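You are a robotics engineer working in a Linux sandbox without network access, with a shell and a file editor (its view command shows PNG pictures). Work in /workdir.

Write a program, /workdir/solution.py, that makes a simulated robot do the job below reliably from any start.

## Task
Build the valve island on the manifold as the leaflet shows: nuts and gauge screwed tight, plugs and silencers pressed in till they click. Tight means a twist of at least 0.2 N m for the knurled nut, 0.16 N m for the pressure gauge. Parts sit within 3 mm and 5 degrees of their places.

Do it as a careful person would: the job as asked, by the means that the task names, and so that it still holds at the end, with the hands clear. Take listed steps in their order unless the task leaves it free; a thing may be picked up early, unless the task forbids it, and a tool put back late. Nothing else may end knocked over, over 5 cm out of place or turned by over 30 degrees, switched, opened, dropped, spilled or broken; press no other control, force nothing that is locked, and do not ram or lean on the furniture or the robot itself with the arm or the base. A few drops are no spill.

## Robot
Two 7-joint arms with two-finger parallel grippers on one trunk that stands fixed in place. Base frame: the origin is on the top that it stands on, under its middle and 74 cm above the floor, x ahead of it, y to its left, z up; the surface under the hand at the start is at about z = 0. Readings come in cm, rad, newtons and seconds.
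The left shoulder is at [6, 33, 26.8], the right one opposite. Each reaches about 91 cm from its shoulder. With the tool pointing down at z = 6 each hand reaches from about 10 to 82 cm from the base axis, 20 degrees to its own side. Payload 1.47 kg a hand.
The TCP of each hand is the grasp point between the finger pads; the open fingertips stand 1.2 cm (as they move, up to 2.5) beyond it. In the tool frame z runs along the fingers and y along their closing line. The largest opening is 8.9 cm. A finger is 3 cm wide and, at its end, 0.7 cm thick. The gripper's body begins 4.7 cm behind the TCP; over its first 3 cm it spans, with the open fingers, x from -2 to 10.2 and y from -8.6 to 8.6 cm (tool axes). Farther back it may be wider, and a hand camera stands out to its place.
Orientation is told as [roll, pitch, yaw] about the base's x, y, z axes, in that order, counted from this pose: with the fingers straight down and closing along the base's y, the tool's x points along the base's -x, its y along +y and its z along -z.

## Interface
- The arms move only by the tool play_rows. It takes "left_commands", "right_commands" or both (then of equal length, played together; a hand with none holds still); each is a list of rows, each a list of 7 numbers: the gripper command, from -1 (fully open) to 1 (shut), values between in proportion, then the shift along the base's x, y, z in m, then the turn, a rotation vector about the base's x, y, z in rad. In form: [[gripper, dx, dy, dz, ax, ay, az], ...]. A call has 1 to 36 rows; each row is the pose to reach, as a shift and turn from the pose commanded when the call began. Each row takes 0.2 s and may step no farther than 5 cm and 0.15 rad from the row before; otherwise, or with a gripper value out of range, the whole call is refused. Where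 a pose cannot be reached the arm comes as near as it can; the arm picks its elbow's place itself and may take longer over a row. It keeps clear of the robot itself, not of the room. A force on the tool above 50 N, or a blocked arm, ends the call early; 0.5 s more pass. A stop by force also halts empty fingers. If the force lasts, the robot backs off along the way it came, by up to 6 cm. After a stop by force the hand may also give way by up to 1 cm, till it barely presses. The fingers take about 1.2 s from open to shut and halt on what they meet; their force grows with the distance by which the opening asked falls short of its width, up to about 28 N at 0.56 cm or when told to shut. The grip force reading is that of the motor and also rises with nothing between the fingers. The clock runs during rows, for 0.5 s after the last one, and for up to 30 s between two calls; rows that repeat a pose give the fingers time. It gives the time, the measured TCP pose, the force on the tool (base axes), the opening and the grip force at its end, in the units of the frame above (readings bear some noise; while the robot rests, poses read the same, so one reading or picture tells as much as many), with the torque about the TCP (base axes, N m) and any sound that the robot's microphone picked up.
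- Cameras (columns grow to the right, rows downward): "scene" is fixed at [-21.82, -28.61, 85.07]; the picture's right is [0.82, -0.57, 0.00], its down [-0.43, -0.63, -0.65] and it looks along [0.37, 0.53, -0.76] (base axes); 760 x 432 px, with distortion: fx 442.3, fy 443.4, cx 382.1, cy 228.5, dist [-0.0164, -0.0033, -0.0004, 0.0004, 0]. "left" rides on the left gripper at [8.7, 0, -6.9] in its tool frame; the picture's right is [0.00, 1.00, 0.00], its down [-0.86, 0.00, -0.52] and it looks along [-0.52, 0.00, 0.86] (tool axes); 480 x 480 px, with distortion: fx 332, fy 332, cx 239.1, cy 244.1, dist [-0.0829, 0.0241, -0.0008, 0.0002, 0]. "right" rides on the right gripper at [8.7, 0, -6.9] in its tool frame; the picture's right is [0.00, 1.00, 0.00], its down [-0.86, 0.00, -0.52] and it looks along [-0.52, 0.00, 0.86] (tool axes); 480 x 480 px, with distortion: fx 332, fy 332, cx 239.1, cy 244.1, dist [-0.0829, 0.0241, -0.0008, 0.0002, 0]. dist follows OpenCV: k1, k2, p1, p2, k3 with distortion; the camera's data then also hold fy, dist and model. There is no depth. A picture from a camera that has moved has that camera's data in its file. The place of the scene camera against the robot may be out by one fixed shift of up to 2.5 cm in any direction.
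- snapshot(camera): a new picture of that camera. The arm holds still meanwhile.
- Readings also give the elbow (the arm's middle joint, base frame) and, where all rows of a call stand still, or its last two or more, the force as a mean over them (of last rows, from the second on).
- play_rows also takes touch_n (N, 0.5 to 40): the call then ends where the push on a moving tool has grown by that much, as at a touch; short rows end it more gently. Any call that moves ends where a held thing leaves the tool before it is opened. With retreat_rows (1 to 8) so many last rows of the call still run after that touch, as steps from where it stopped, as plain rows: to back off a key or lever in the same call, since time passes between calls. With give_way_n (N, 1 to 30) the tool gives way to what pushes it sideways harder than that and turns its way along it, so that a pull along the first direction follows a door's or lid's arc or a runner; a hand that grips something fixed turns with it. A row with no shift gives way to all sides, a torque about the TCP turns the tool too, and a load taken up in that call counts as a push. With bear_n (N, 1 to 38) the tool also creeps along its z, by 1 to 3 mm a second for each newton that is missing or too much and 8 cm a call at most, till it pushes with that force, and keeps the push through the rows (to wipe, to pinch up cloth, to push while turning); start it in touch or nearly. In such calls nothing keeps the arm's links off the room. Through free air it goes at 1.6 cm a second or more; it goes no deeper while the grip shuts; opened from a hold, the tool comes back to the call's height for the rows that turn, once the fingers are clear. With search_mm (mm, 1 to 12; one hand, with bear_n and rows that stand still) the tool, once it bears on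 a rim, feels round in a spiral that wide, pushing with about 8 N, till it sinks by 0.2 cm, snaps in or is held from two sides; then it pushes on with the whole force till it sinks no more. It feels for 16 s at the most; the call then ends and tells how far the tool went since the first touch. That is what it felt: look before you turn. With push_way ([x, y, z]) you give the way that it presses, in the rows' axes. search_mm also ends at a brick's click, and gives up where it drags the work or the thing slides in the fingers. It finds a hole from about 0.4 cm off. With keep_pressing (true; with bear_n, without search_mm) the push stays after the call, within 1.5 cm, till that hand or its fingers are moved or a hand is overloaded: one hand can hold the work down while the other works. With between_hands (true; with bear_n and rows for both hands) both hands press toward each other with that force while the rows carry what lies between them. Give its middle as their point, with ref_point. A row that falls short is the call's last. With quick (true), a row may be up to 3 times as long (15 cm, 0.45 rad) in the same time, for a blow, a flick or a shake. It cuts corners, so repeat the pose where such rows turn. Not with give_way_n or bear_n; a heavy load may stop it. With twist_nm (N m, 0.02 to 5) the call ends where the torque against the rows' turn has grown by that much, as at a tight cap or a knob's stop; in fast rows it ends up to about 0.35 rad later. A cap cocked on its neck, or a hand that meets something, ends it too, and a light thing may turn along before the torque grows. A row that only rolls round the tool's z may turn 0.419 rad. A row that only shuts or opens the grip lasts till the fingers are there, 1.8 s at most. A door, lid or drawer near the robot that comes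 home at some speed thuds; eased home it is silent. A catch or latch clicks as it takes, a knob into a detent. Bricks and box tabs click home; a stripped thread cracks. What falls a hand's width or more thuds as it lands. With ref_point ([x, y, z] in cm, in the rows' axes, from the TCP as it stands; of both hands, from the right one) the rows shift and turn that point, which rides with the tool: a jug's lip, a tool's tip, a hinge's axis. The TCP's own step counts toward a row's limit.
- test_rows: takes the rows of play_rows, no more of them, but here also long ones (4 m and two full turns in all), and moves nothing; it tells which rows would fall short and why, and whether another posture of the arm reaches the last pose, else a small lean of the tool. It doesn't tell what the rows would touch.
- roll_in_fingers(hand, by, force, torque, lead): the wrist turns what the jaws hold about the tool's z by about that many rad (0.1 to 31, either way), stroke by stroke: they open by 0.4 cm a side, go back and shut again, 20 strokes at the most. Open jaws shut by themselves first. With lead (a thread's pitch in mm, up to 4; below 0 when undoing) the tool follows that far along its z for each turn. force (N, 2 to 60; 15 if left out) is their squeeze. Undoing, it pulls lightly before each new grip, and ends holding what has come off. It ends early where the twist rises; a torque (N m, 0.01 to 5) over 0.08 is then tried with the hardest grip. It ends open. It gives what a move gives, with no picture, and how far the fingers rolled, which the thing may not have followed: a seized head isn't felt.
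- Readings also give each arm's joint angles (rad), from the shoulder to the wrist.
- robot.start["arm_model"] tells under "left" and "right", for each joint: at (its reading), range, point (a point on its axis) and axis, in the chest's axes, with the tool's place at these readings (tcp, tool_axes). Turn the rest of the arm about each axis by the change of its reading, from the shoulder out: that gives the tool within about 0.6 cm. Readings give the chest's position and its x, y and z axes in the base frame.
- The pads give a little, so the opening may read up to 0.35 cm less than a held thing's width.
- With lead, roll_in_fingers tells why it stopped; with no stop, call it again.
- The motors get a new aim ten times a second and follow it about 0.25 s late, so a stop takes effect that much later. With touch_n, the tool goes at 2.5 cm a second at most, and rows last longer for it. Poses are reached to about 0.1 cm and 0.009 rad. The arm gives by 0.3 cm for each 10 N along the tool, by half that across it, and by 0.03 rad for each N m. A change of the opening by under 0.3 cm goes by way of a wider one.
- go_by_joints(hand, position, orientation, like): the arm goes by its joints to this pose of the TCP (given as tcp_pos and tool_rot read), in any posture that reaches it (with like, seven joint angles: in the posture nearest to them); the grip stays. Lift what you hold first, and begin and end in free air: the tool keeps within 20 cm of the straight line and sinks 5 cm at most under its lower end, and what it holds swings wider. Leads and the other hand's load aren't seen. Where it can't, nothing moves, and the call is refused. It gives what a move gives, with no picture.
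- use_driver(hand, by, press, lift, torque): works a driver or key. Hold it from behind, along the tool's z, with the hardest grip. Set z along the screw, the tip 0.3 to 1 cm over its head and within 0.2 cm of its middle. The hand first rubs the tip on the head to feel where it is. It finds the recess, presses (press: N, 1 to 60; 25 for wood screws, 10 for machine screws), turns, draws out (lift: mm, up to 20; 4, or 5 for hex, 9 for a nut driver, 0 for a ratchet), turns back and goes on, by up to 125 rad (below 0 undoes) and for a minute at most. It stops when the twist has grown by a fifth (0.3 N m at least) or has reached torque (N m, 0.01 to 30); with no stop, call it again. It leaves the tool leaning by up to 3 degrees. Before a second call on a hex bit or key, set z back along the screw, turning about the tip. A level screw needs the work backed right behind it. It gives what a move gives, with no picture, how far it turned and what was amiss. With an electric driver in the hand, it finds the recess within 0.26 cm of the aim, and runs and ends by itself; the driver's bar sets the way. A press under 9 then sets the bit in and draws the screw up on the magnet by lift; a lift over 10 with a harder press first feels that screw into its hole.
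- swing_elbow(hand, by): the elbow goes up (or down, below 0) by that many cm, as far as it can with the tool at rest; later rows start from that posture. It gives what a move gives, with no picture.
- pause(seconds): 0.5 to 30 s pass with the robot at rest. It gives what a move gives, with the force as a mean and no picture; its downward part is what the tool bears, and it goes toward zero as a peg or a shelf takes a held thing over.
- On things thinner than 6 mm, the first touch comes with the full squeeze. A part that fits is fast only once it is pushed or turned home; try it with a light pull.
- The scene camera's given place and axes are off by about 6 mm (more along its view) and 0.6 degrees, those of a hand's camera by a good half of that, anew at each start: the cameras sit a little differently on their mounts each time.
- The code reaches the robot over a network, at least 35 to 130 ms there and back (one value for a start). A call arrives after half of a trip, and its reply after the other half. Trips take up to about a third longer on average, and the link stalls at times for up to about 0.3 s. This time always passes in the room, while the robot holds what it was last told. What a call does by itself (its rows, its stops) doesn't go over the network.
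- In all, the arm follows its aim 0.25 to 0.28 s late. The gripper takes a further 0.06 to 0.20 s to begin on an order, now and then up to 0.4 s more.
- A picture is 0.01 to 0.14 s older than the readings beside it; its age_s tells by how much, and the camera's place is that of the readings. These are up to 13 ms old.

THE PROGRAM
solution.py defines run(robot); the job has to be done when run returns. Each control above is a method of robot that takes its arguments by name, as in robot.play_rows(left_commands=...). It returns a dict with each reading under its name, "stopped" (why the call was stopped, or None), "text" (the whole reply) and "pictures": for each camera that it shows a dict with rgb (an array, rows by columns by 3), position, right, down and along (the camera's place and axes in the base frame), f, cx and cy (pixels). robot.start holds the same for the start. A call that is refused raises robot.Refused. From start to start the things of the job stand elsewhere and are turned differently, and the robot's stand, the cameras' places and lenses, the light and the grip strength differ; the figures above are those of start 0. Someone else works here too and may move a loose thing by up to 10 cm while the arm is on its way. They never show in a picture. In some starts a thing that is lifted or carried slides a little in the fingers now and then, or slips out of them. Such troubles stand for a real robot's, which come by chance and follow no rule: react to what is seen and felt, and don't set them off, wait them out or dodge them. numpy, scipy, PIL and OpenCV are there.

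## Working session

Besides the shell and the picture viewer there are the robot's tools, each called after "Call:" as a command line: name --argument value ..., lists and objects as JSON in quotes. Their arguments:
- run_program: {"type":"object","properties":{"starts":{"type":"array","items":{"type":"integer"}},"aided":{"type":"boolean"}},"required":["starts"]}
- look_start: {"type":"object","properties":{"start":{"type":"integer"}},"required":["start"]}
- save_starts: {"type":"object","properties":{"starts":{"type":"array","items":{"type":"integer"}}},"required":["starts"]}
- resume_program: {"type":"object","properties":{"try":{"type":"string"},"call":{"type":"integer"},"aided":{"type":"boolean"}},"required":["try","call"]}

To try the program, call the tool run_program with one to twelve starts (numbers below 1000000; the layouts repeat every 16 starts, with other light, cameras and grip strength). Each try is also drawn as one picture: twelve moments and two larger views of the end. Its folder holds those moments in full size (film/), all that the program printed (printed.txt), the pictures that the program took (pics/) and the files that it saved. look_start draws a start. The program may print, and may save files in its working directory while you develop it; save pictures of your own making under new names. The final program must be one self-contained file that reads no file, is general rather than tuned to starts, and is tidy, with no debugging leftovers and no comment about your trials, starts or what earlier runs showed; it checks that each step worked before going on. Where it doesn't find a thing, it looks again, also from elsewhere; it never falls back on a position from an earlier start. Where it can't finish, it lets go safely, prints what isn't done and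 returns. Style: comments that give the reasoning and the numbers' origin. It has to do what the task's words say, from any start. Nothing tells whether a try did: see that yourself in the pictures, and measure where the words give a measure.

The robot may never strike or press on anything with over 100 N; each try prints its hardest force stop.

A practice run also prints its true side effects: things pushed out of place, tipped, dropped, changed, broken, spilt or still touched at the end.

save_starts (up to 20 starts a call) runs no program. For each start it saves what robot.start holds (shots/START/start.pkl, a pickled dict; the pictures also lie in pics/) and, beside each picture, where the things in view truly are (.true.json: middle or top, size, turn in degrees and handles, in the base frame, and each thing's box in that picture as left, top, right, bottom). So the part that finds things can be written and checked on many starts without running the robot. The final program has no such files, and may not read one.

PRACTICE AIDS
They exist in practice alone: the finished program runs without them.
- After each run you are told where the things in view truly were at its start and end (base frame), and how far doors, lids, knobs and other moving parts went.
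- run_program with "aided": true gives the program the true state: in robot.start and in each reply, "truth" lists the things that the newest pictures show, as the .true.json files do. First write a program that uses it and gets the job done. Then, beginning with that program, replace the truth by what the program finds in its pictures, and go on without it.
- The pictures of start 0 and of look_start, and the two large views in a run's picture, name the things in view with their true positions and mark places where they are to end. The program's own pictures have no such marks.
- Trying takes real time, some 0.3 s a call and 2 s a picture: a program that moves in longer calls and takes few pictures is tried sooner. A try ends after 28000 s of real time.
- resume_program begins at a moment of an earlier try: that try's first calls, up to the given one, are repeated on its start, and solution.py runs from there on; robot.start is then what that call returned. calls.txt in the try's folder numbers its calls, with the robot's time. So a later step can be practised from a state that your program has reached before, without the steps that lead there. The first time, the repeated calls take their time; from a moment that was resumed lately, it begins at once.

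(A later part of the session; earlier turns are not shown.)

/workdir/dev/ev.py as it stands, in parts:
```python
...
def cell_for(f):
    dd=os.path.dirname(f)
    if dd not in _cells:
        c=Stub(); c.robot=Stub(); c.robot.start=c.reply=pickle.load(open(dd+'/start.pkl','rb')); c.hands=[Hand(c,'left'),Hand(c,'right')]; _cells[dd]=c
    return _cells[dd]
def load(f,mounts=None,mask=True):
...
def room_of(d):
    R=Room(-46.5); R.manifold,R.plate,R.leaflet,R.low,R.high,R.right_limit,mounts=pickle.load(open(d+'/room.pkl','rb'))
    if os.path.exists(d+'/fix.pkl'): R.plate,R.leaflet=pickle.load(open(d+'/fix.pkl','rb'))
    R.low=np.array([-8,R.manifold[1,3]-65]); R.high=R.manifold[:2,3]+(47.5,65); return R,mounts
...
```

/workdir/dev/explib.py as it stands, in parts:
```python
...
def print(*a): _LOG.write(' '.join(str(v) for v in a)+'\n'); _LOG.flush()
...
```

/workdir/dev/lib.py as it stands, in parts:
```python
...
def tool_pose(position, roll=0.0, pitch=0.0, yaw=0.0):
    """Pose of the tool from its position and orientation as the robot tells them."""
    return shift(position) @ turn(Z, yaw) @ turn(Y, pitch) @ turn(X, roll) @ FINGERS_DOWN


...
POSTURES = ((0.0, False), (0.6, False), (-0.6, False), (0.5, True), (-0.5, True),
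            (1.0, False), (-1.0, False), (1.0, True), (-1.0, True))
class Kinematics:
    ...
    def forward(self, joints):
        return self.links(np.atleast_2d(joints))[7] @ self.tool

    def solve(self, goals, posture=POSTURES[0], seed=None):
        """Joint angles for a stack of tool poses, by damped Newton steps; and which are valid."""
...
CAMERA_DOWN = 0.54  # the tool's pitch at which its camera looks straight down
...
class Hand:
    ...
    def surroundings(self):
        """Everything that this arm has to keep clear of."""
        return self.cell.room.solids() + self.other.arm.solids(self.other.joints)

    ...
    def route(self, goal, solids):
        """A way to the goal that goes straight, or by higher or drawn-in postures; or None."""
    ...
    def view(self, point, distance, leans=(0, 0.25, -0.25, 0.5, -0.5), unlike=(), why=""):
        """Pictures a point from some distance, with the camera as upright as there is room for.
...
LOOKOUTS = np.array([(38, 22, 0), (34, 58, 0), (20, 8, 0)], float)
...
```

View /tmp/a.png

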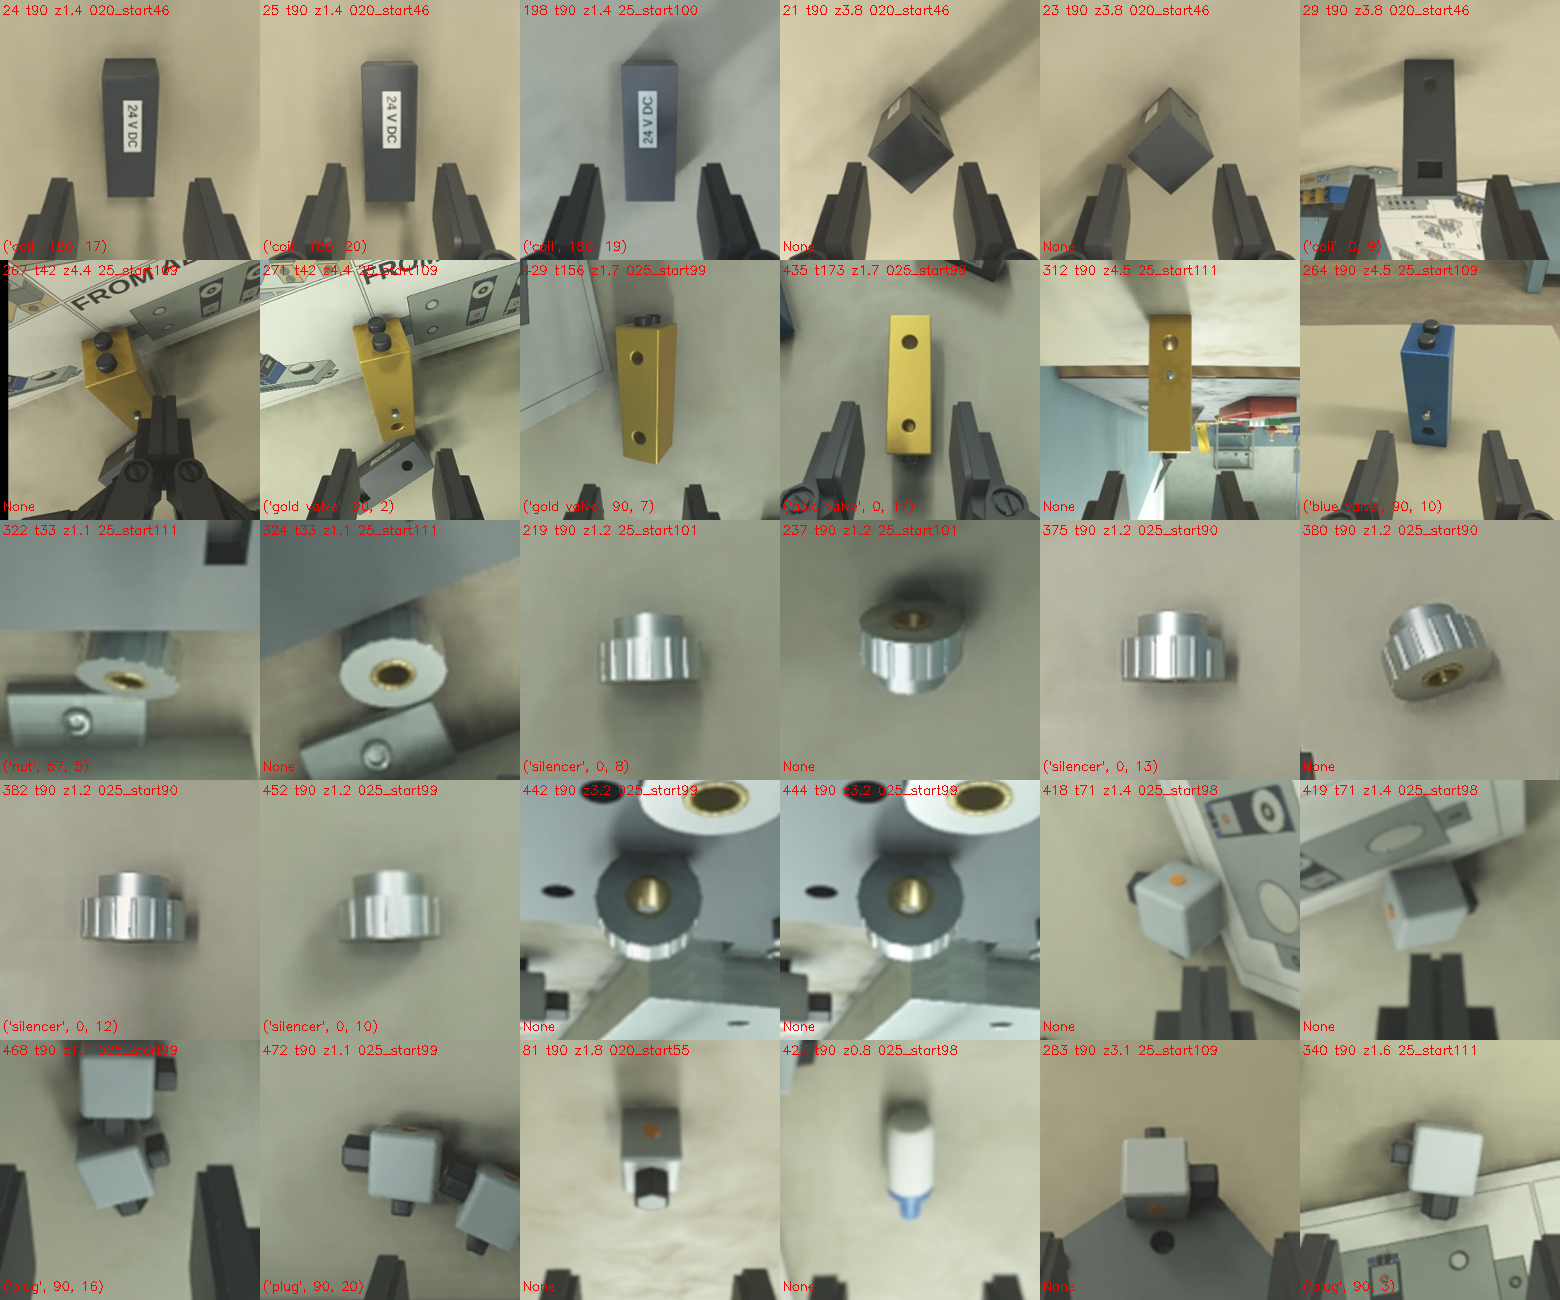

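```bash
cd /workdir; grep -n "stopped on its way" runs/025_start98/log.txt | cut -c1-200; n=$(grep -n "stopped on its way" runs/025_start98/log.txt | head -1 | cut -d: -f1); sed -n "$((n-16)),$((n+6))p" runs/025_start98/log.txt | cut -c1-330; echo; grep -n -B6 "another posture" runs/025_start101/log.txt | cut -c1-260 | head -20; echo;  grep -n -B6 "can't get there" runs/025_start109/log.txt | cut -c1-260 | head -20
```

```text
107:  88.3 TROUBLE the right arm stopped on its way: stopped (right hand): the force on the tool passed its limit at 50 N (the readings are from after the stop); the commanded pose is now the measured
  62.5    hemmed plug [ 40.91 -39.76   1.59] 0.49 0.49 False
  62.5    hemmed nut [ 28.32 -49.51   2.8 ] 1.53 1.53 False
  62.5    hemmed nut [ 34.69 -49.28   2.8 ] 1.48 1.48 False
  62.5    hemmed nut [ 23.27 -49.78   2.8 ] 2.45 2.45 False
  62.5    hemmed plug [ 17.73 -68.89   1.59] 0.75 0.75 False
  62.5    hemmed plug [ 13.43 -48.6    1.59] 2.26 2.26 False
  62.5    hemmed plug [ 41.96 -48.51   1.73] 2.36 2.36 False
  62.5    hemmed nut [ 27.47 -57.25   2.8 ] 1.56 1.56 False
  62.5    hemmed silencer [ 19.07 -57.41   2.23] 1.39 1.39 False
  62.5    hemmed gold valve [ 10.38 -19.38   1.7 ] 2.53 2.53 False
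  62.5    hemmed coil [18.37 24.66  1.38] 3.64 3.64 False
  62.5    hemmed coil [30.21 33.26  1.38] 1.50 1.50 False
  62.5 SEAT blue valve of station 1
  62.5    plan blue valve [50.58  8.48  1.7 ] tilt 0 sharp 7 direct right cost 1.9 w2.6 0.5 at [50.59  8.7   3.15] lean 0 open 3.8 q [ 0.75  0.59  0.    1.57 -0.    0.99 -0.77] | 0.2 at [ 26.01 -12.6    5.95] lean 0 open 3.4 q [ 0.79 -0.6   0.    2.73 -0.    1.01  0.8 ]
  87.4      r rows2  [26.66, -18.75, 9.77] err [0.81 0.14 0.19] F [23.5, -1.7, -2.3] Tz -0.18 op 4.17 11.60 q3,7 0.01 2.71  
  88.3      r go dq 0.14 [26.79, -18.94, 10.29] err [0. 0. 0.] F [-0.5, 0.5, 0.5] Tz 0.02 op 4.99 0.10 q3,7 0.01 2.69 stopped (right hand): the force on the tool passed its limit at 50 N (the readings are from after the stop); t ['stops so far: 1, the hardest at 50 N']
  88.3 TROUBLE the right arm stopped on its way: stopped (right hand): the force on the tool passed its limit at 50 N (the readings are from after the stop); the commanded pose is now the measured one
  88.3    plan blue valve [50.58  8.48  1.7 ] tilt 0 sharp 7 direct left cost 2.4 w2.6 0.4 at [50.59  8.7   3.15] lean 0 open 3.8 q [ 0.5   0.27  0.    2.05 -0.    0.82 -1.12] | 0.9 at [ 26.01 -12.6    5.95] lean 0 open 3.4 q [ 1.16  0.15  0.    2.02 -0.    0.98 -1.99]
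  92.2      r go dq 0.02 [27.19, -54.06, 36.06] err [ 0.   -0.03  0.05] F [0.2, -0.1, -0.2] Tz -0.02 op 4.02 0.00 q3,7 -0.74 -0.01  ['stops so far: 1, the hardest at 50 N']
  95.0      l rows2  [27.08, 54.11, 36.01] err [-0.06  0.07  0.  ] F [-0.5, -0.2, -0.4] Tz 0.01 op 3.82 0.10 q3,7 -0.74 -0.02  ['stops so far: 1, the hardest at 50 N']
  97.7      l go dq 0.02 [50.58, 8.82, 11.32] err [-0.01  0.12 -0.03] F [0.2, -0.4, -0.9] Tz -0.03 op 3.82 0.00 q3,7 -0.02 -1.12  ['stops so far: 1, the hardest at 50 N']
  97.7    picture 14 left hover
  97.7    seen True sharp 18 TRUTH off [ 0.01  0.06 -0.1 ] dyaw -0.2 tilt 0.0/0

626- 826.6      l go dq 0.03 [24.58, 16.09, 41.42] err [ 0.02 -0.07 -0.01] F [0.7, 0.1, 0.1] Tz 0.00 op 3.66 0.00 q3,7 -0.01 -1.28  
627- 826.6    picture 100 left over
628- 826.6 TROUBLE no loose nut is to be seen
629- 829.4      l go dq 0.02 [28.46, 15.12, 41.42] err [ 0.05 -0.1  -0.01] F [-0.6, 0.3, 0.1] Tz 0.00 op 3.66 0.10 q3,7 -0.01 -1.31  
630- 829.4    picture 101 left over
631- 835.7      l go dq 2.93 [21.15, 44.92, 41.48] err [ 0.05 -0.08  0.05] F [0.1, -0.5, 0.0] Tz 0.00 op 3.66 0.10 q3,7 -0.12 -2.27  
632: 835.7 no view aise Trouble(f"the {self.name} arm took another posture than the one asked")
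633:<run_path>.Trouble: the left arm took another posture than the one asked
--
727- 980.3    picture 130 right over
728- 984.2      r go dq 0.02 [21.24, -29.76, 33.5] err [-0.01  0.   -0.03] F [0.3, 0.4, -0.3] Tz -0.01 op 3.07 0.10 q3,7 0.29 -0.05  
729- 987.1      r go dq 0.03 [14.24, -17.42, 39.13] err [-0.    0.02 -0.02] F [0.8, 0.3, -0.9] Tz -0.02 op 3.07 0.00 q3,7 0.01 -1.91  
730- 987.1    picture 131 right over
731- 991.3      r go dq 0.00 [33.93, -32.99, 40.8] err [ 0.02  0.   -0.  ] F [0.9, 0.8, -0.6] Tz 0.00 op 3.07 0.10 q3,7 0.00 -0.00  
732- 996.7      l go dq 2.91 [23.75, 27.7, 41.38] err [ 0.02 -0.04 -0.05] F [-0.1, -1.1, -0.3] Tz 0.00 op 3.66 0.00 q3,7 0.07 2.42  
733: 996.7 no view aise Trouble(f"the {self.name} arm took another posture than the one asked")
734:<run_path>.Trouble: the left arm took another posture than the one asked
--
1026-1518.8    plan plug [-3.54 20.57  1.1 ] tilt 90 sharp 10 direct left cost 10.6 w3.5 2.7 at [-5.5  19.71  3.13] lean 45 open 4.7 q [ 2.53  0.08  0.    2.45 -0.14  1.39 -0.12] | 3.9 at [28.26 34.43 11.55] lean 45 open 4.3 q [-0.75 -0.34  0.    2.68  0.55  1
1027-1523.8      r go dq 0.04 [18.18, 8.95, 41.45] err [-0.01 -0.03  0.03] F [0.1, 0.5, -0.2] Tz 0.03 op 3.07 0.00 q3,7 0.56 -1.89  

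312- 397.7    picture 48 left over
313- 401.0      l go dq 0.01 [27.03, 54.14, 36.04] err [-0.12  0.07  0.04] F [0.4, -1.0, -0.2] Tz -0.01 op 0.01 20.40 q3,7 -0.76 0.01  
314- 403.1      r go dq 0.03 [48.46, -24.04, 42.25] err [-0.04 -0.02  0.04] F [0.2, 0.6, 0.1] Tz -0.02 op 8.88 0.20 q3,7 0.03 0.96  
315- 405.0      r go dq 0.02 [46.93, -28.79, 42.18] err [ 0.01 -0.02  0.05] F [-0.1, -1.1, -0.4] Tz -0.03 op 8.88 0.10 q3,7 0.02 1.92  
316- 405.0    picture 49 right over
317- 405.0 no view le "solution.py", line 1528, in reach_any
318:    raise Trouble(f"the {self.name} arm can't get there")
319:<run_path>.Trouble: the right arm can't get there
320-
321- 405.0 no view le "solution.py", line 1528, in reach_any
322:    raise Trouble(f"the {self.name} arm can't get there")
323:<run_path>.Trouble: the right arm can't get there
--
435- 583.8      l go dq 0.02 [45.12, 60.44, 50.92] err [ 0.03 -0.07  0.09] F [0.0, 0.4, 0.7] Tz -0.02 op 0.01 19.70 q3,7 -0.43 0.46  
436- 585.5      l go dq 0.02 [27.2, 54.02, 36.04] err [ 0.05 -0.05  0.04] F [0.4, -0.4, 0.4] Tz -0.03 op 0.01 20.10 q3,7 -0.74 -0.02  
437- 587.1      r go dq 0.04 [35.32, -31.79, 37.71] err [0.06 0.01 0.02] F [0.5, 0.4, 0.3] Tz 0.01 op 3.76 0.00 q3,7 0.58 0.02  
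438- 589.1      r go dq 0.06 [24.85, -33.69, 42.2] err [0.04 0.02 0.07] F [0.7, -0.7, -0.1] Tz 0.00 op 3.76 0.10 q3,7 0.01 -1.02  
439- 589.1    picture 87 right over
440- 589.1 no view le "solution.py", line 1528, in reach_any
441:    raise Trouble(f"the {self.name} arm can't get there")
```

```bash
cd /workdir; export OMP_NUM_THREADS=1 OPENBLAS_NUM_THREADS=1; grep -n -A3 "835.7" runs/025_start101/log.txt | cut -c1-200 | tail -8; grep -nE "^ *[0-9]+ " runs/025_start101/calls.txt | awk '$0 ~ /83[0-9]\./ || $0 ~ /99[0-9]\./' | cut -c1-420 | head; head -3 runs/025_start101/calls.txt | cut -c1-300; grep -h "go dq" runs/02[0-5]*/log.txt | awk '{print ($5>0.8)?"big":($5>0.3)?"mid":"small"}' | sort | uniq -c
```

```text
631: 835.7      l go dq 2.93 [21.15, 44.92, 41.48] err [ 0.05 -0.08  0.05] F [0.1, -0.5, 0.0] Tz 0.00 op 3.66 0.10 q3,7 -0.12 -2.27  
632: 835.7 no view aise Trouble(f"the {self.name} arm took another posture than the one asked")
633-<run_path>.Trouble: the left arm took another posture than the one asked
634-
635- 837.9      l go dq 0.12 [23.71, 43.58, 41.39] err [ 0.04 -0.05 -0.04] F [0.3, -0.1, 0.5] Tz 0.03 op 3.66 0.10 q3,7 0.46 -1.95  
431:431 835.7 s go_by_joints
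432:432 837.9 s go_by_joints
433:433 838.0 s snapshot
505:505 991.3 s go_by_joints
506:506 996.7 s go_by_joints
507:507 999.6 s go_by_joints
508:508 999.7 s snapshot
871:871 1832.0 s go_by_joints
872:872 1832.1 s snapshot
873:873 1836.5 s go_by_joints
1 1.6 s play_rows
2 3.1 s play_rows
3 7.0 s go_by_joints
     28 big
     33 mid
   5477 small
```

```bash
cd /workdir; export OMP_NUM_THREADS=1 OPENBLAS_NUM_THREADS=1; grep -H "go dq" runs/02[0-5]*/log.txt | awk '$6>0.5' | cut -c6-170 | head -50; cat > /tmp/j1.py <<'E'
import sys; sys.path.insert(0,'/workdir/dev')
from ev import *
d='/workdir/runs/025_start101'
P=load(glob.glob(d+'/p101*')[0]); c=cell_for(P.f); h=c.hands[0]; print(h.joints)
R,m=room_of(d); h.mount=m['left']
for lean,yaw in itertools.product((0,.25,-.25),np.arange(16)*math.pi/8):
    T=tool_pose((21.15,44.92,41.48),pitch=CAMERA_DOWN+lean,yaw=yaw)
    for post in POSTURES[:3]:
        j,v=h.arm.solve(T[None],post)
        if v[0] and lean==0 and post[0]==0: print(round(yaw,2),post,j[0])
E
python /tmp/j1.py
```

```text
020_start44/log.txt: 258.2      r go dq 1.57 [40.23, 6.74, 11.97] err [0. 0. 0.] F [0.5, 0.9, 1.4] Tz 0.02 op 0.00 22.30 q3,7 0.03 -0.68 stopped (right hand): the he
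020_start44/log.txt:1008.9      r go dq 0.02 [28.42, -13.74, 17.71] err [ 0.01  0.05 -0.01] F [0.1, 0.1, -0.9] Tz -0.02 op 2.41 27.20 q3,7 0.02 0.30  
020_start44/log.txt:1091.5      r go dq 0.01 [42.04, 4.0, 11.5] err [ 0.04 -0.   -0.02] F [-0.6, -0.3, 0.1] Tz 0.03 op 2.41 28.00 q3,7 0.01 0.40  
020_start44/log.txt:1115.8      r go dq 0.01 [28.42, -13.82, 17.46] err [ 0.01 -0.03 -0.03] F [-0.1, -0.4, -0.4] Tz -0.03 op 2.37 28.20 q3,7 0.00 0.31  
020_start44/log.txt:1136.8      r go dq 0.01 [18.63, -57.9, 40.85] err [-0.07 -0.03  0.03] F [0.3, -0.2, -0.3] Tz 0.03 op 3.33 0.00 q3,7 0.00 -0.01  
020_start44/log.txt:1139.6      l go dq 0.01 [47.71, 32.62, 32.4] err [0.01 0.07 0.03] F [-0.5, -0.1, 1.0] Tz -0.02 op 3.45 0.00 q3,7 0.01 0.75  
020_start44/log.txt:1142.4      l go dq 0.05 [28.46, -13.72, 19.04] err [ 0.05  0.07 -0.01] F [0.1, 0.4, 0.3] Tz -0.02 op 3.45 0.10 q3,7 0.05 1.53  
020_start44/log.txt:1235.0      l go dq 0.00 [47.78, 32.93, 32.07] err [0.01 0.08 0.  ] F [-1.0, -0.6, -0.2] Tz 0.01 op 3.43 0.10 q3,7 0.17 -0.23  
020_start44/log.txt:1237.0      l go dq 0.01 [18.6, 57.9, 40.85] err [-0.06  0.01  0.03] F [-0.8, 0.3, 0.0] Tz -0.03 op 3.43 0.00 q3,7 0.01 -0.00  
020_start44/log.txt:1238.8      r go dq 0.00 [33.65, -51.72, 13.63] err [ 0.04 -0.01  0.  ] F [0.3, 0.0, 0.2] Tz 0.03 op 3.33 0.00 q3,7 -0.00 0.19  
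020_start44/log.txt:1256.0      r go dq 0.01 [28.44, -19.41, 17.78] err [ 0.03 -0.02  0.  ] F [-0.5, -0.8, 0.5] Tz -0.03 op 2.52 27.70 q3,7 -0.01 0.15  
020_start44/log.txt:1271.5      r go dq 0.01 [28.41, -19.39, 19.0] err [-0.01 -0.   -0.05] F [-0.5, 0.7, -1.3] Tz 0.00 op 3.35 0.00 q3,7 -0.01 -1.42  
020_start44/log.txt:1369.6      r go dq 0.05 [38.21, -58.42, 11.98] err [ 0.08  0.07 -0.02] F [0.3, -0.4, 0.0] Tz 0.01 op 3.46 0.00 q3,7 -0.05 0.07  
020_start44/log.txt:1385.4      r go dq 0.00 [23.89, -2.66, 17.16] err [ 0.08 -0.06  0.02] F [-0.4, -0.2, -0.3] Tz 0.00 op 2.19 27.80 q3,7 0.60 0.83  
020_start44/log.txt:1400.9      r go dq 0.03 [34.53, -26.03, 12.27] err [ 0.01 -0.03  0.04] F [0.9, 0.0, 0.0] Tz -0.03 op 2.99 0.10 q3,7 -0.03 -0.95  
020_start44/log.txt:1413.5      r go dq 0.00 [34.45, -25.92, 17.04] err [-0.01  0.01  0.04] F [0.7, -1.1, -0.4] Tz 0.01 op 2.19 27.90 q3,7 -0.02 -0.89  
020_start44/log.txt:1416.0      r go dq 0.01 [23.8, -8.16, 17.19] err [-0.    0.04  0.05] F [-0.2, 0.6, -0.2] Tz -0.02 op 2.19 28.30 q3,7 0.61 0.62  
020_start44/log.txt:1502.0      r go dq 0.02 [42.58, 4.0, 12.04] err [0.05 0.   0.  ] F [0.8, 0.1, -0.7] Tz -0.03 op 2.19 28.30 q3,7 0.02 0.80  
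020_start44/log.txt:1513.0      r go dq 0.00 [42.48, 4.02, 17.07] err [-0.04 -0.01  0.05] F [-0.3, -0.4, -0.3] Tz 0.00 op 2.99 0.10 q3,7 0.03 0.80  
020_start44/log.txt:1515.0      r go dq 0.01 [47.56, -39.51, 31.56] err [-0.04 -0.04  0.07] F [-0.3, 0.8, 0.1] Tz -0.01 op 2.99 0.00 q3,7 0.00 0.40  
020_start44/log.txt:1517.0      r go dq 0.01 [18.63, -57.88, 40.85] err [-0.07 -0.01  0.03] F [-0.1, 0.2, -0.3] Tz 0.01 op 2.99 0.00 q3,7 0.00 -0.01  
020_start44/log.txt:1519.5      l go dq 0.00 [45.68, 41.76, 28.18] err [-0.    0.1   0.03] F [1.0, -0.3, -0.4] Tz 0.01 op 3.43 0.10 q3,7 -0.00 0.33  
020_start44/log.txt:1522.0      l go dq 0.04 [42.56, 4.09, 12.04] err [-0.02  0.08  0.04] F [0.2, 1.0, 0.1] Tz 0.00 op 3.43 0.10 q3,7 0.04 0.67  
020_start44/log.txt:1536.0      l go dq 0.29 [23.74, -8.23, 17.17] err [-0.05 -0.03  0.05] F [-0.2, 1.1, -0.4] Tz -0.01 op 2.18 27.80 q3,7 0.29 1.16  
020_start44/log.txt:1554.4      l go dq 0.00 [44.78, 31.73, 30.13] err [ 0.08 -0.14 -0.  ] F [0.5, -0.5, 0.4] Tz -0.02 op 2.99 0.00 q3,7 0.15 0.58  
020_start44/log.txt:1557.1      l go dq 0.01 [18.72, 57.88, 40.8] err [ 0.06 -0.01 -0.02] F [0.3, -0.4, 0.6] Tz -0.04 op 2.99 0.10 q3,7 0.01 -0.01  
020_start44/log.txt:1560.3      r go dq 0.01 [20.54, -60.82, 12.01] err [-0.01  0.01  0.01] F [0.6, 0.3, 0.4] Tz -0.05 op 2.99 0.10 q3,7 0.01 2.12  
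020_start44/log.txt:1575.2      r go dq 0.02 [23.75, -13.72, 17.12] err [-0.03  0.08  0.01] F [-0.4, 0.4, -0.6] Tz 0.03 op 2.19 27.40 q3,7 -0.02 0.84  
020_start44/log.txt:1665.8      r go dq 0.05 [42.5, 4.0, 11.99] err [ 0.01  0.   -0.02] F [0.2, 0.1, 0.3] Tz 0.00 op 2.19 27.40 q3,7 0.05 0.80  
020_start44/log.txt:1692.7      r go dq 0.01 [23.8, -13.84, 17.11] err [-0.01 -0.04 -0.02] F [0.3, -0.6, -0.3] Tz 0.00 op 2.21 28.00 q3,7 -0.01 0.84  
020_start44/log.txt:1782.5      r go dq 0.06 [42.61, 4.03, 12.03] err [ 0.08  0.03 -0.  ] F [-0.8, 0.1, 0.4] Tz 0.04 op 2.21 27.80 q3,7 0.06 0.81  
020_start44/log.txt:1806.0      r go dq 0.01 [23.84, -13.82, 17.08] err [ 0.01 -0.02 -0.01] F [0.5, 0.6, 0.0] Tz 0.02 op 2.22 27.60 q3,7 -0.01 0.83  
020_start44/log.txt:1838.6      r go dq 0.02 [23.83, -13.77, 20.96] err [0.02 0.03 0.01] F [-0.1, 0.4, 0.1] Tz 0.02 op 0.00 22.70 q3,7 0.02 0.81  
020_start44/log.txt:1853.1      r go dq 0.00 [45.15, -52.52, 11.15] err [-0.01 -0.03  0.03] F [-0.4, -0.4, -0.2] Tz -0.02 op 0.00 22.40 q3,7 -0.00 0.01  
020_start44/log.txt:1868.7      r go dq 0.04 [36.86, -46.43, 9.24] err [0.05 0.1  0.03] F [0.1, 0.0, -0.3] Tz -0.05 op 3.53 28.00 q3,7 0.03 -0.71  
020_start44/log.txt:1870.3      r go dq 0.03 [30.17, -39.36, 9.27] err [0.04 0.02 0.06] F [1.8, 0.7, -0.8] Tz -0.01 op 3.53 28.20 q3,7 0.02 -1.44  
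020_start44/log.txt:1871.5      r go dq 0.01 [27.58, -35.68, 9.87] err [-0.02 -0.    0.04] F [0.2, -0.3, 0.5] Tz -0.03 op 3.53 27.90 q3,7 0.01 -1.80  
020_start44/log.txt:1872.7      r go dq 0.01 [25.69, -32.05, 10.85] err [ 0.06 -0.    0.06] F [-0.4, -0.7, -0.5] Tz -0.01 op 3.53 28.00 q3,7 -0.01 -2.16  
020_start44/log.txt:1873.9      r go dq 0.04 [24.2, -28.64, 12.08] err [-0.   -0.04  0.05] F [0.0, -0.9, 0.4] Tz -0.01 op 3.53 27.80 q3,7 -0.04 -2.52  
020_start44/log.txt:1875.1      r go dq 0.08 [23.3, -25.43, 13.45] err [ 0.01 -0.   -0.02] F [0.3, 0.4, 0.5] Tz 0.01 op 3.53 27.90 q3,7 -0.08 -2.88  
020_start44/log.txt:1900.5      r go dq 0.01 [26.99, -27.35, 7.7] err [0.02 0.07 0.07] F [1.0, 0.5, -1.0] Tz 0.00 op 2.79 0.10 q3,7 -0.04 -1.96  
020_start44/log.txt:1903.1      r go dq 0.01 [38.84, -11.79, 12.5] err [ 0.01 -0.06  0.05] F [0.1, 0.4, 0.4] Tz 0.00 op 2.79 0.00 q3,7 0.01 -1.05  
020_start44/log.txt:1919.4      r go dq 0.27 [28.61, 3.83, 11.72] err [ 0.03 -0.   -0.03] F [0.7, 0.1, 0.3] Tz 0.02 op 1.57 27.90 q3,7 0.27 -0.94  
020_start44/log.txt:1937.6      r go dq 0.03 [49.2, -40.92, 23.51] err [-0.08 -0.23  0.06] F [0.0, 0.0, 0.1] Tz 0.00 op 2.33 0.00 q3,7 -0.03 -0.58  
020_start44/log.txt:1938.8      r go dq 0.03 [49.32, -40.71, 12.44] err [ 0.04 -0.02 -0.01] F [-0.3, -0.6, 0.3] Tz 0.01 op 2.33 0.10 q3,7 -0.03 -0.58  
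020_start44/log.txt:1952.2      r go dq 0.00 [49.18, -40.7, 34.41] err [ 0.02  0.02 -0.04] F [0.0, -0.3, -0.4] Tz -0.01 op 1.61 27.70 q3,7 -0.03 -0.62  
020_start44/log.txt:1954.5      r go dq 0.24 [23.31, 3.77, 11.76] err [-0.08 -0.01 -0.03] F [-0.2, 0.1, -0.2] Tz 0.00 op 1.61 28.10 q3,7 0.24 -0.45  
020_start44/log.txt:1969.6      r go dq 0.02 [44.0, -32.78, 27.04] err [ 0.   -0.16  0.05] F [0.2, 0.3, 0.2] Tz 0.00 op 2.34 0.10 q3,7 0.11 -0.23  
020_start44/log.txt:1971.5      r go dq 0.01 [18.59, -57.88, 40.84] err [-0.11 -0.01  0.02] F [-0.1, -1.2, -0.9] Tz 0.00 op 2.34 0.00 q3,7 0.00 -0.01  
020_start44/log.txt:1974.3      l go dq 0.02 [51.95, 35.17, 31.14] err [-0.07  0.04  0.13] F [0.2, -0.2, -0.6] Tz 0.01 op 2.99 0.20 q3,7 0.02 0.12  
[ 0.25 -0.82 -0.01  2.3   0.52  1.53 -1.31]
0.0 (0.0, False) [-0.37 -0.51  0.    1.98 -0.23  2.17  2.69]
0.39 (0.0, False) [-0.54 -0.46  0.    1.93 -0.1   2.2   2.95]
1.18 (0.0, False) [-0.89 -0.48  0.    1.95  0.18  2.19 -2.79]
1.57 (0.0, False) [-1.06 -0.56  0.    2.02  0.3   2.14 -2.53]
1.96 (0.0, False) [-1.22 -0.68  0.    2.11  0.41  2.08 -2.26]
2.36 (0.0, False) [-1.35 -0.82  0.    2.22  0.5   2.01 -1.98]
2.75 (0.0, False) [-1.45 -0.99  0.    2.32  0.56  1.92 -1.67]
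3.14 (0.0, False) [-1.44 -1.18  0.    2.41  0.55  1.79 -1.28]
3.53 (0.0, False) [-1.12 -1.34  0.    2.49  0.35  1.56 -0.65]
3.93 (0.0, False) [-0.46 -1.37  0.    2.52 -0.17  1.48  0.3 ]
4.32 (0.0, False) [ 0.03 -1.25  0.    2.44 -0.51  1.72  1.08]
4.71 (0.0, False) [ 0.13 -1.07  0.    2.36 -0.56  1.88  1.53]
5.11 (0.0, False) [ 0.07 -0.89  0.    2.26 -0.53  1.98  1.87]
5.5 (0.0, False) [-0.06 -0.73  0.    2.15 -0.45  2.05  2.15]
5.89 (0.0, False) [-0.21 -0.6   0.    2.06 -0.35  2.12  2.42]
```

```bash
cd /workdir; grep -H "go dq" runs/02[0-5]*/log.txt | grep -v "stopped (" | sed -E 's/runs\/(.*)\/log.txt: *([0-9.]+) +/\1 \2 /' | awk '$6>0.45' | cut -c1-60,120-175 | head -40
```

```text
020_start54 16.9 r go dq 2.32 [24.14, -48.16, 39.41] err [ 0,7 0.15 2.35  
020_start54 1765.3 r go dq 0.51 [30.93, -63.89, 12.23] err [ q3,7 -0.51 -0.95  
020_start54 1773.6 r go dq 0.51 [30.78, -63.93, 12.25] err [ q3,7 -0.51 -0.96  
020_start54 1779.6 r go dq 0.51 [30.78, -63.94, 12.34] err [3,7 -0.51 -0.95  
020_start54 1785.8 r go dq 0.51 [30.78, -63.94, 12.33] err [q3,7 -0.51 -0.95  
020_start54 1791.7 r go dq 0.51 [30.78, -63.94, 12.33] err [q3,7 -0.51 -0.95  
020_start54 1798.2 r go dq 0.51 [30.78, -63.93, 12.33] err [0 q3,7 -0.51 -0.95  
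020_start54 1805.2 r go dq 0.51 [30.79, -63.96, 12.32] err [0 q3,7 -0.51 -0.94  
020_start54 1812.5 r go dq 0.51 [30.78, -63.95, 12.32] err [ q3,7 -0.51 -0.94  
020_start54 1820.0 r go dq 0.51 [30.87, -64.02, 12.3] err [07 -0.51 -0.93  
020_start54 1826.5 r go dq 0.51 [30.83, -64.12, 12.3] err [ 3,7 -0.51 -0.93  
020_start54 1833.4 r go dq 0.51 [30.8, -63.93, 12.29] err [07 -0.51 -0.96  
020_start54 1840.3 r go dq 0.51 [30.79, -63.94, 12.29] err [0 q3,7 -0.51 -0.98  
020_start54 1847.3 r go dq 0.51 [30.79, -63.94, 12.29] err [q3,7 -0.51 -0.99  
020_start54 1854.2 r go dq 0.51 [30.8, -63.94, 12.28] err [ q3,7 -0.51 -0.98  
020_start55 23.5 r go dq 2.32 [24.23, -48.18, 39.38] err [-0q3,7 0.15 2.35  
023_start59 19.8 r go dq 2.34 [24.0, -48.02, 39.33] err [-0.7 0.15 2.35  
024_start70 1229.5 r go dq 0.49 [30.71, -63.97, 12.29] err [ q3,7 -0.49 -0.97  
025_start101 835.7 l go dq 2.93 [21.15, 44.92, 41.48] err [ 3,7 -0.12 -2.27  
025_start101 996.7 l go dq 2.91 [23.75, 27.7, 41.38] err [ 0q3,7 0.07 2.42  
025_start101 1533.0 l go dq 2.85 [7.18, 21.36, 71.52] err [-q3,7 -0.34 -1.93  
025_start101 2350.1 l go dq 3.44 [11.11, 17.81, 41.43] err [ q3,7 0.01 2.04  
025_start109 542.8 r go dq 0.58 [23.16, -0.44, 42.14] err [ q3,7 0.58 2.41  
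025_start109 569.1 l go dq 2.90 [20.87, 44.89, 41.32] err [- q3,7 0.17 2.55  
025_start109 704.9 l go dq 2.92 [23.61, 27.82, 41.33] err [  q3,7 0.07 2.42  
025_start111 995.1 r go dq 3.72 [10.13, -18.67, 41.85] err [ q3,7 -0.13 -2.66  ['stops so far: 2']
025_start111 1061.1 l go dq 2.91 [21.51, 44.87, 41.3] err [03,7 -0.12 -2.28  ['stops so far: 2']
025_start111 1246.4 l go dq 2.89 [23.73, 27.36, 41.28] err [40 q3,7 0.08 2.42  ['stops so far: 2']
025_start111 1844.2 r go dq 2.97 [24.02, -28.48, 41.88] err .20 q3,7 0.08 2.32  ['stops so far: 2']
025_start111 1923.2 l go dq 3.70 [10.74, 18.66, 41.29] err [20 q3,7 -0.02 2.05  ['stops so far: 2']
025_start111 2021.9 l go dq 2.93 [20.44, 44.46, 41.3] err [0,7 0.16 2.54  ['stops so far: 2']
025_start111 2849.6 r go dq 0.47 [26.0, -40.91, 14.54] err [.30 q3,7 -0.47 -2.80  ['stops so far: 2']
025_start90 627.6 r go dq 2.86 [23.99, -26.06, 41.79] err [ ,7 0.11 2.52  
025_start90 803.0 r go dq 3.06 [25.18, -30.09, 41.77] err [ q3,7 0.02 2.36  
025_start90 1214.9 l go dq 2.95 [21.02, 44.69, 41.76] err [  q3,7 -0.11 -2.27  
025_start90 1477.6 l go dq 3.44 [11.78, 17.82, 41.74] err [-q3,7 -0.01 2.04  
025_start90 1534.5 l go dq 2.97 [23.17, 33.08, 41.69] err [-3,7 -0.09 -2.48  
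025_start90 1565.0 r go dq 2.91 [20.93, -44.83, 41.86] err [10 q3,7 0.17 2.57  
025_start98 926.8 r go dq 2.89 [23.32, -26.37, 40.76] err [-3,7 0.12 2.43  ['stops so far: 1, the hardest at 50 N']
025_start98 1777.0 l go dq 2.93 [20.59, 44.53, 41.2] err [ 0,7 0.17 2.54  ['stops so far: 1, the hardest at 50 N']
```

```bash
cd /workdir; export OMP_NUM_THREADS=1 OPENBLAS_NUM_THREADS=1; cat > /tmp/j1.py <<'E'
import sys; sys.path.insert(0,'/workdir/dev')
from ev import *
d='/workdir/runs/025_start101'
P=load(glob.glob(d+'/p101*')[0]); c=cell_for(P.f); h=c.hands[0]; print(h.joints)
R,m=room_of(d); h.mount=m['left']; c.room=R; c.hands[1].parked=True
class Stop(Exception): pass
def travel(goal):
    T=h.arm.forward(goal)[0]; path=h.route(goal,h.surroundings()); print('  goal',goal,T[:3,3], None if path is None else len(path)); raise Stop
h.travel=travel
for s in range(1,9):
    stray = np.array([math.sin(2.4 * s), math.sin(1.7 * s), 0]) * 11
    print(s,stray)
    try: h.view(LOOKOUTS[1]+stray,52.)
    except Stop: pass
E
python /tmp/j1.py
```

```text
[ 0.25 -0.82 -0.01  2.3   0.52  1.53 -1.31]
1 [ 7.43 10.91  0.  ]
  goal [-0.8  -0.43  0.    2.14  0.01  0.9  -0.02] [38.49 66.49 41.43] 2
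2 [-10.96  -2.81   0.  ]
  goal [-0.63 -1.19  0.    2.49 -0.28  1.37  0.54] [21.25 51.83 41.43] 2
3 [  8.73 -10.18   0.  ]
  goal [-0.6  -0.74  0.    2.32  0.33  1.13 -0.68] [38.94 48.19 41.43] 2
4 [-1.92  5.44  0.  ]
  goal [-0.92 -0.79  0.    2.36  0.08  1.03 -0.15] [29.14 61.02 41.43] 2
5 [-5.9   8.78  0.  ]
  goal [-0.91 -0.77  0.    2.35 -0.16  1.04  0.32] [26.31 63.42 41.43] 2
6 [10.62 -7.7   0.  ]
  goal [-0.45 -0.71  0.    2.33  0.03  0.99 -0.07] [40.98 49.19 41.43] 2
7 [-9.76 -6.8   0.  ]
  goal [-0.27 -1.2   0.    2.46 -0.42  1.53  0.85] [22.44 47.84 41.43] 2
8 [3.78 9.45 0.  ]
  goal [-0.85 -0.55  0.    2.23  0.04  0.93 -0.08] [34.83 65.03 41.43] 2
```

```bash
cd /workdir; export OMP_NUM_THREADS=1 OPENBLAS_NUM_THREADS=1; cat > /tmp/j2.py <<'E'
import glob,pickle,numpy as np
np.set_printoptions(precision=2,suppress=True,linewidth=200)
J=[]
for f in glob.glob('/workdir/runs/02[345]*/p*.pkl'):
    if 'parts' in f: continue
    D=pickle.load(open(f,'rb')); J.append((D[D['cam']+'_joint angles'],D['why']))
A=np.array([j for j,w in J]); W=np.array([w for j,w in J])
for w in set(W):
    a=A[W==w]; print(w,len(a),'J2',np.percentile(a[:,1],[0,1,5,20]),'J4',np.percentile(a[:,3],[80,95,99,100]))
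print(A[np.argsort(A[:,1])[:12]])
E
python /tmp/j2.py; grep -h refused runs/02[345]*/log.txt | grep -o "\] \[.*\]" | sort | uniq -c | sort -rn | head -20
```

```text
cal 170 J2 [-0.95 -0.95 -0.86 -0.46] J4 [2.67 3.05 3.06 3.07]
hover 523 J2 [-0.85 -0.75 -0.63 -0.43] J4 [2.81 2.92 2.98 3.06]
seated 234 J2 [-1.31 -1.28 -0.84 -0.66] J4 [2.78 2.88 3.02 3.03]
look 489 J2 [-1.26 -1.12 -1.03 -0.69] J4 [2.85 3.06 3.09 3.1 ]
over 804 J2 [-1.39 -1.33 -1.21 -0.98] J4 [2.4 2.5 2.7 2.8]
hold 288 J2 [-1.09 -0.89 -0.76 -0.61] J4 [2.76 2.86 2.95 3.02]
grip 402 J2 [-0.51 -0.45 -0.37 -0.21] J4 [2.84 3.   3.07 3.09]
[[-0.72 -1.39 -0.    2.33  0.66  2.46 -1.82]
 [ 0.05 -1.36  0.6   2.8  -0.45  1.48  1.43]
 [ 0.05 -1.35  0.59  2.8  -0.45  1.48  1.43]
 [ 0.05 -1.35  0.59  2.79 -0.45  1.48  1.43]
 [ 0.05 -1.35  0.59  2.79 -0.45  1.48  1.44]
 [-0.18 -1.35 -0.    2.51  0.28  1.51 -0.53]
 [-0.3  -1.34  0.01  2.5   0.34  1.54 -0.62]
 [ 0.08 -1.34  0.58  2.79 -0.47  1.5   1.46]
 [-0.18 -1.33 -0.01  2.39  0.62  2.1  -1.44]
 [-0.15 -1.32  0.    2.5   0.27  1.5  -0.5 ]
 [ 1.06 -1.32 -0.01  2.48 -0.48  1.68  0.94]
 [-0.21 -1.32 -0.    2.5   0.29  1.5  -0.56]]
      5 ] [-0.55 -1.1   0.    3.08  0.46  1.47 -2.23] t["refused"]
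      4 ] [-0.44 -0.36 -0.6   3.05  1.02 -0.64 -0.65] t["refused"]
      1 ] [-0.55  0.35  0.5   1.62  2.96 -1.21  0.1 ] t["refused"]
      1 ] [ 2.48 -0.62  0.    2.07  0.    1.69 -0.17] t["refused"]
      1 ] [ 1.92 -0.39 -0.24  2.18  1.39  0.31  0.49] t["refused"]
      1 ] [ 1.79 -0.19 -0.36  2.47  2.05 -0.66 -0.35] t["refused"]
      1 ] [ 1.29  0.83  0.    1.   -0.26  1.25 -1.77] t["refused"]
      1 ] [ 1.27 -0.64 -0.5   2.7   2.52 -0.94  1.19] t["refused"]
      1 ] [ 1.19  0.1  -0.24  1.99  1.43  0.22  1.45] t["refused"]
      1 ] [ 1.07 -0.4  -0.38  2.54  1.63 -0.29  1.51] t["refused"]
      1 ] [ 0.87 -0.6  -0.5   2.64  2.63 -0.85  0.71] t["refused"]
      1 ] [ 0.83 -0.55 -0.5   2.62  2.66 -0.82  0.66] t["refused"]
      1 ] [ 0.8  -1.45  0.22  2.22  0.85  2.38 -1.76] t["refused"]
      1 ] [ 0.67 -0.65 -0.25  2.79  1.4   0.09  1.32] t["refused"]
      1 ] [ 0.47 -0.32 -0.39  2.44  1.78 -0.17  1.18] t["refused"]
      1 ] [ 0.43 -0.29 -0.39  2.43  1.77 -0.17  1.13] t["refused"]
      1 ] [ 0.24 -0.54 -0.22  2.77  1.32  0.24  1.21] t["refused"]
```

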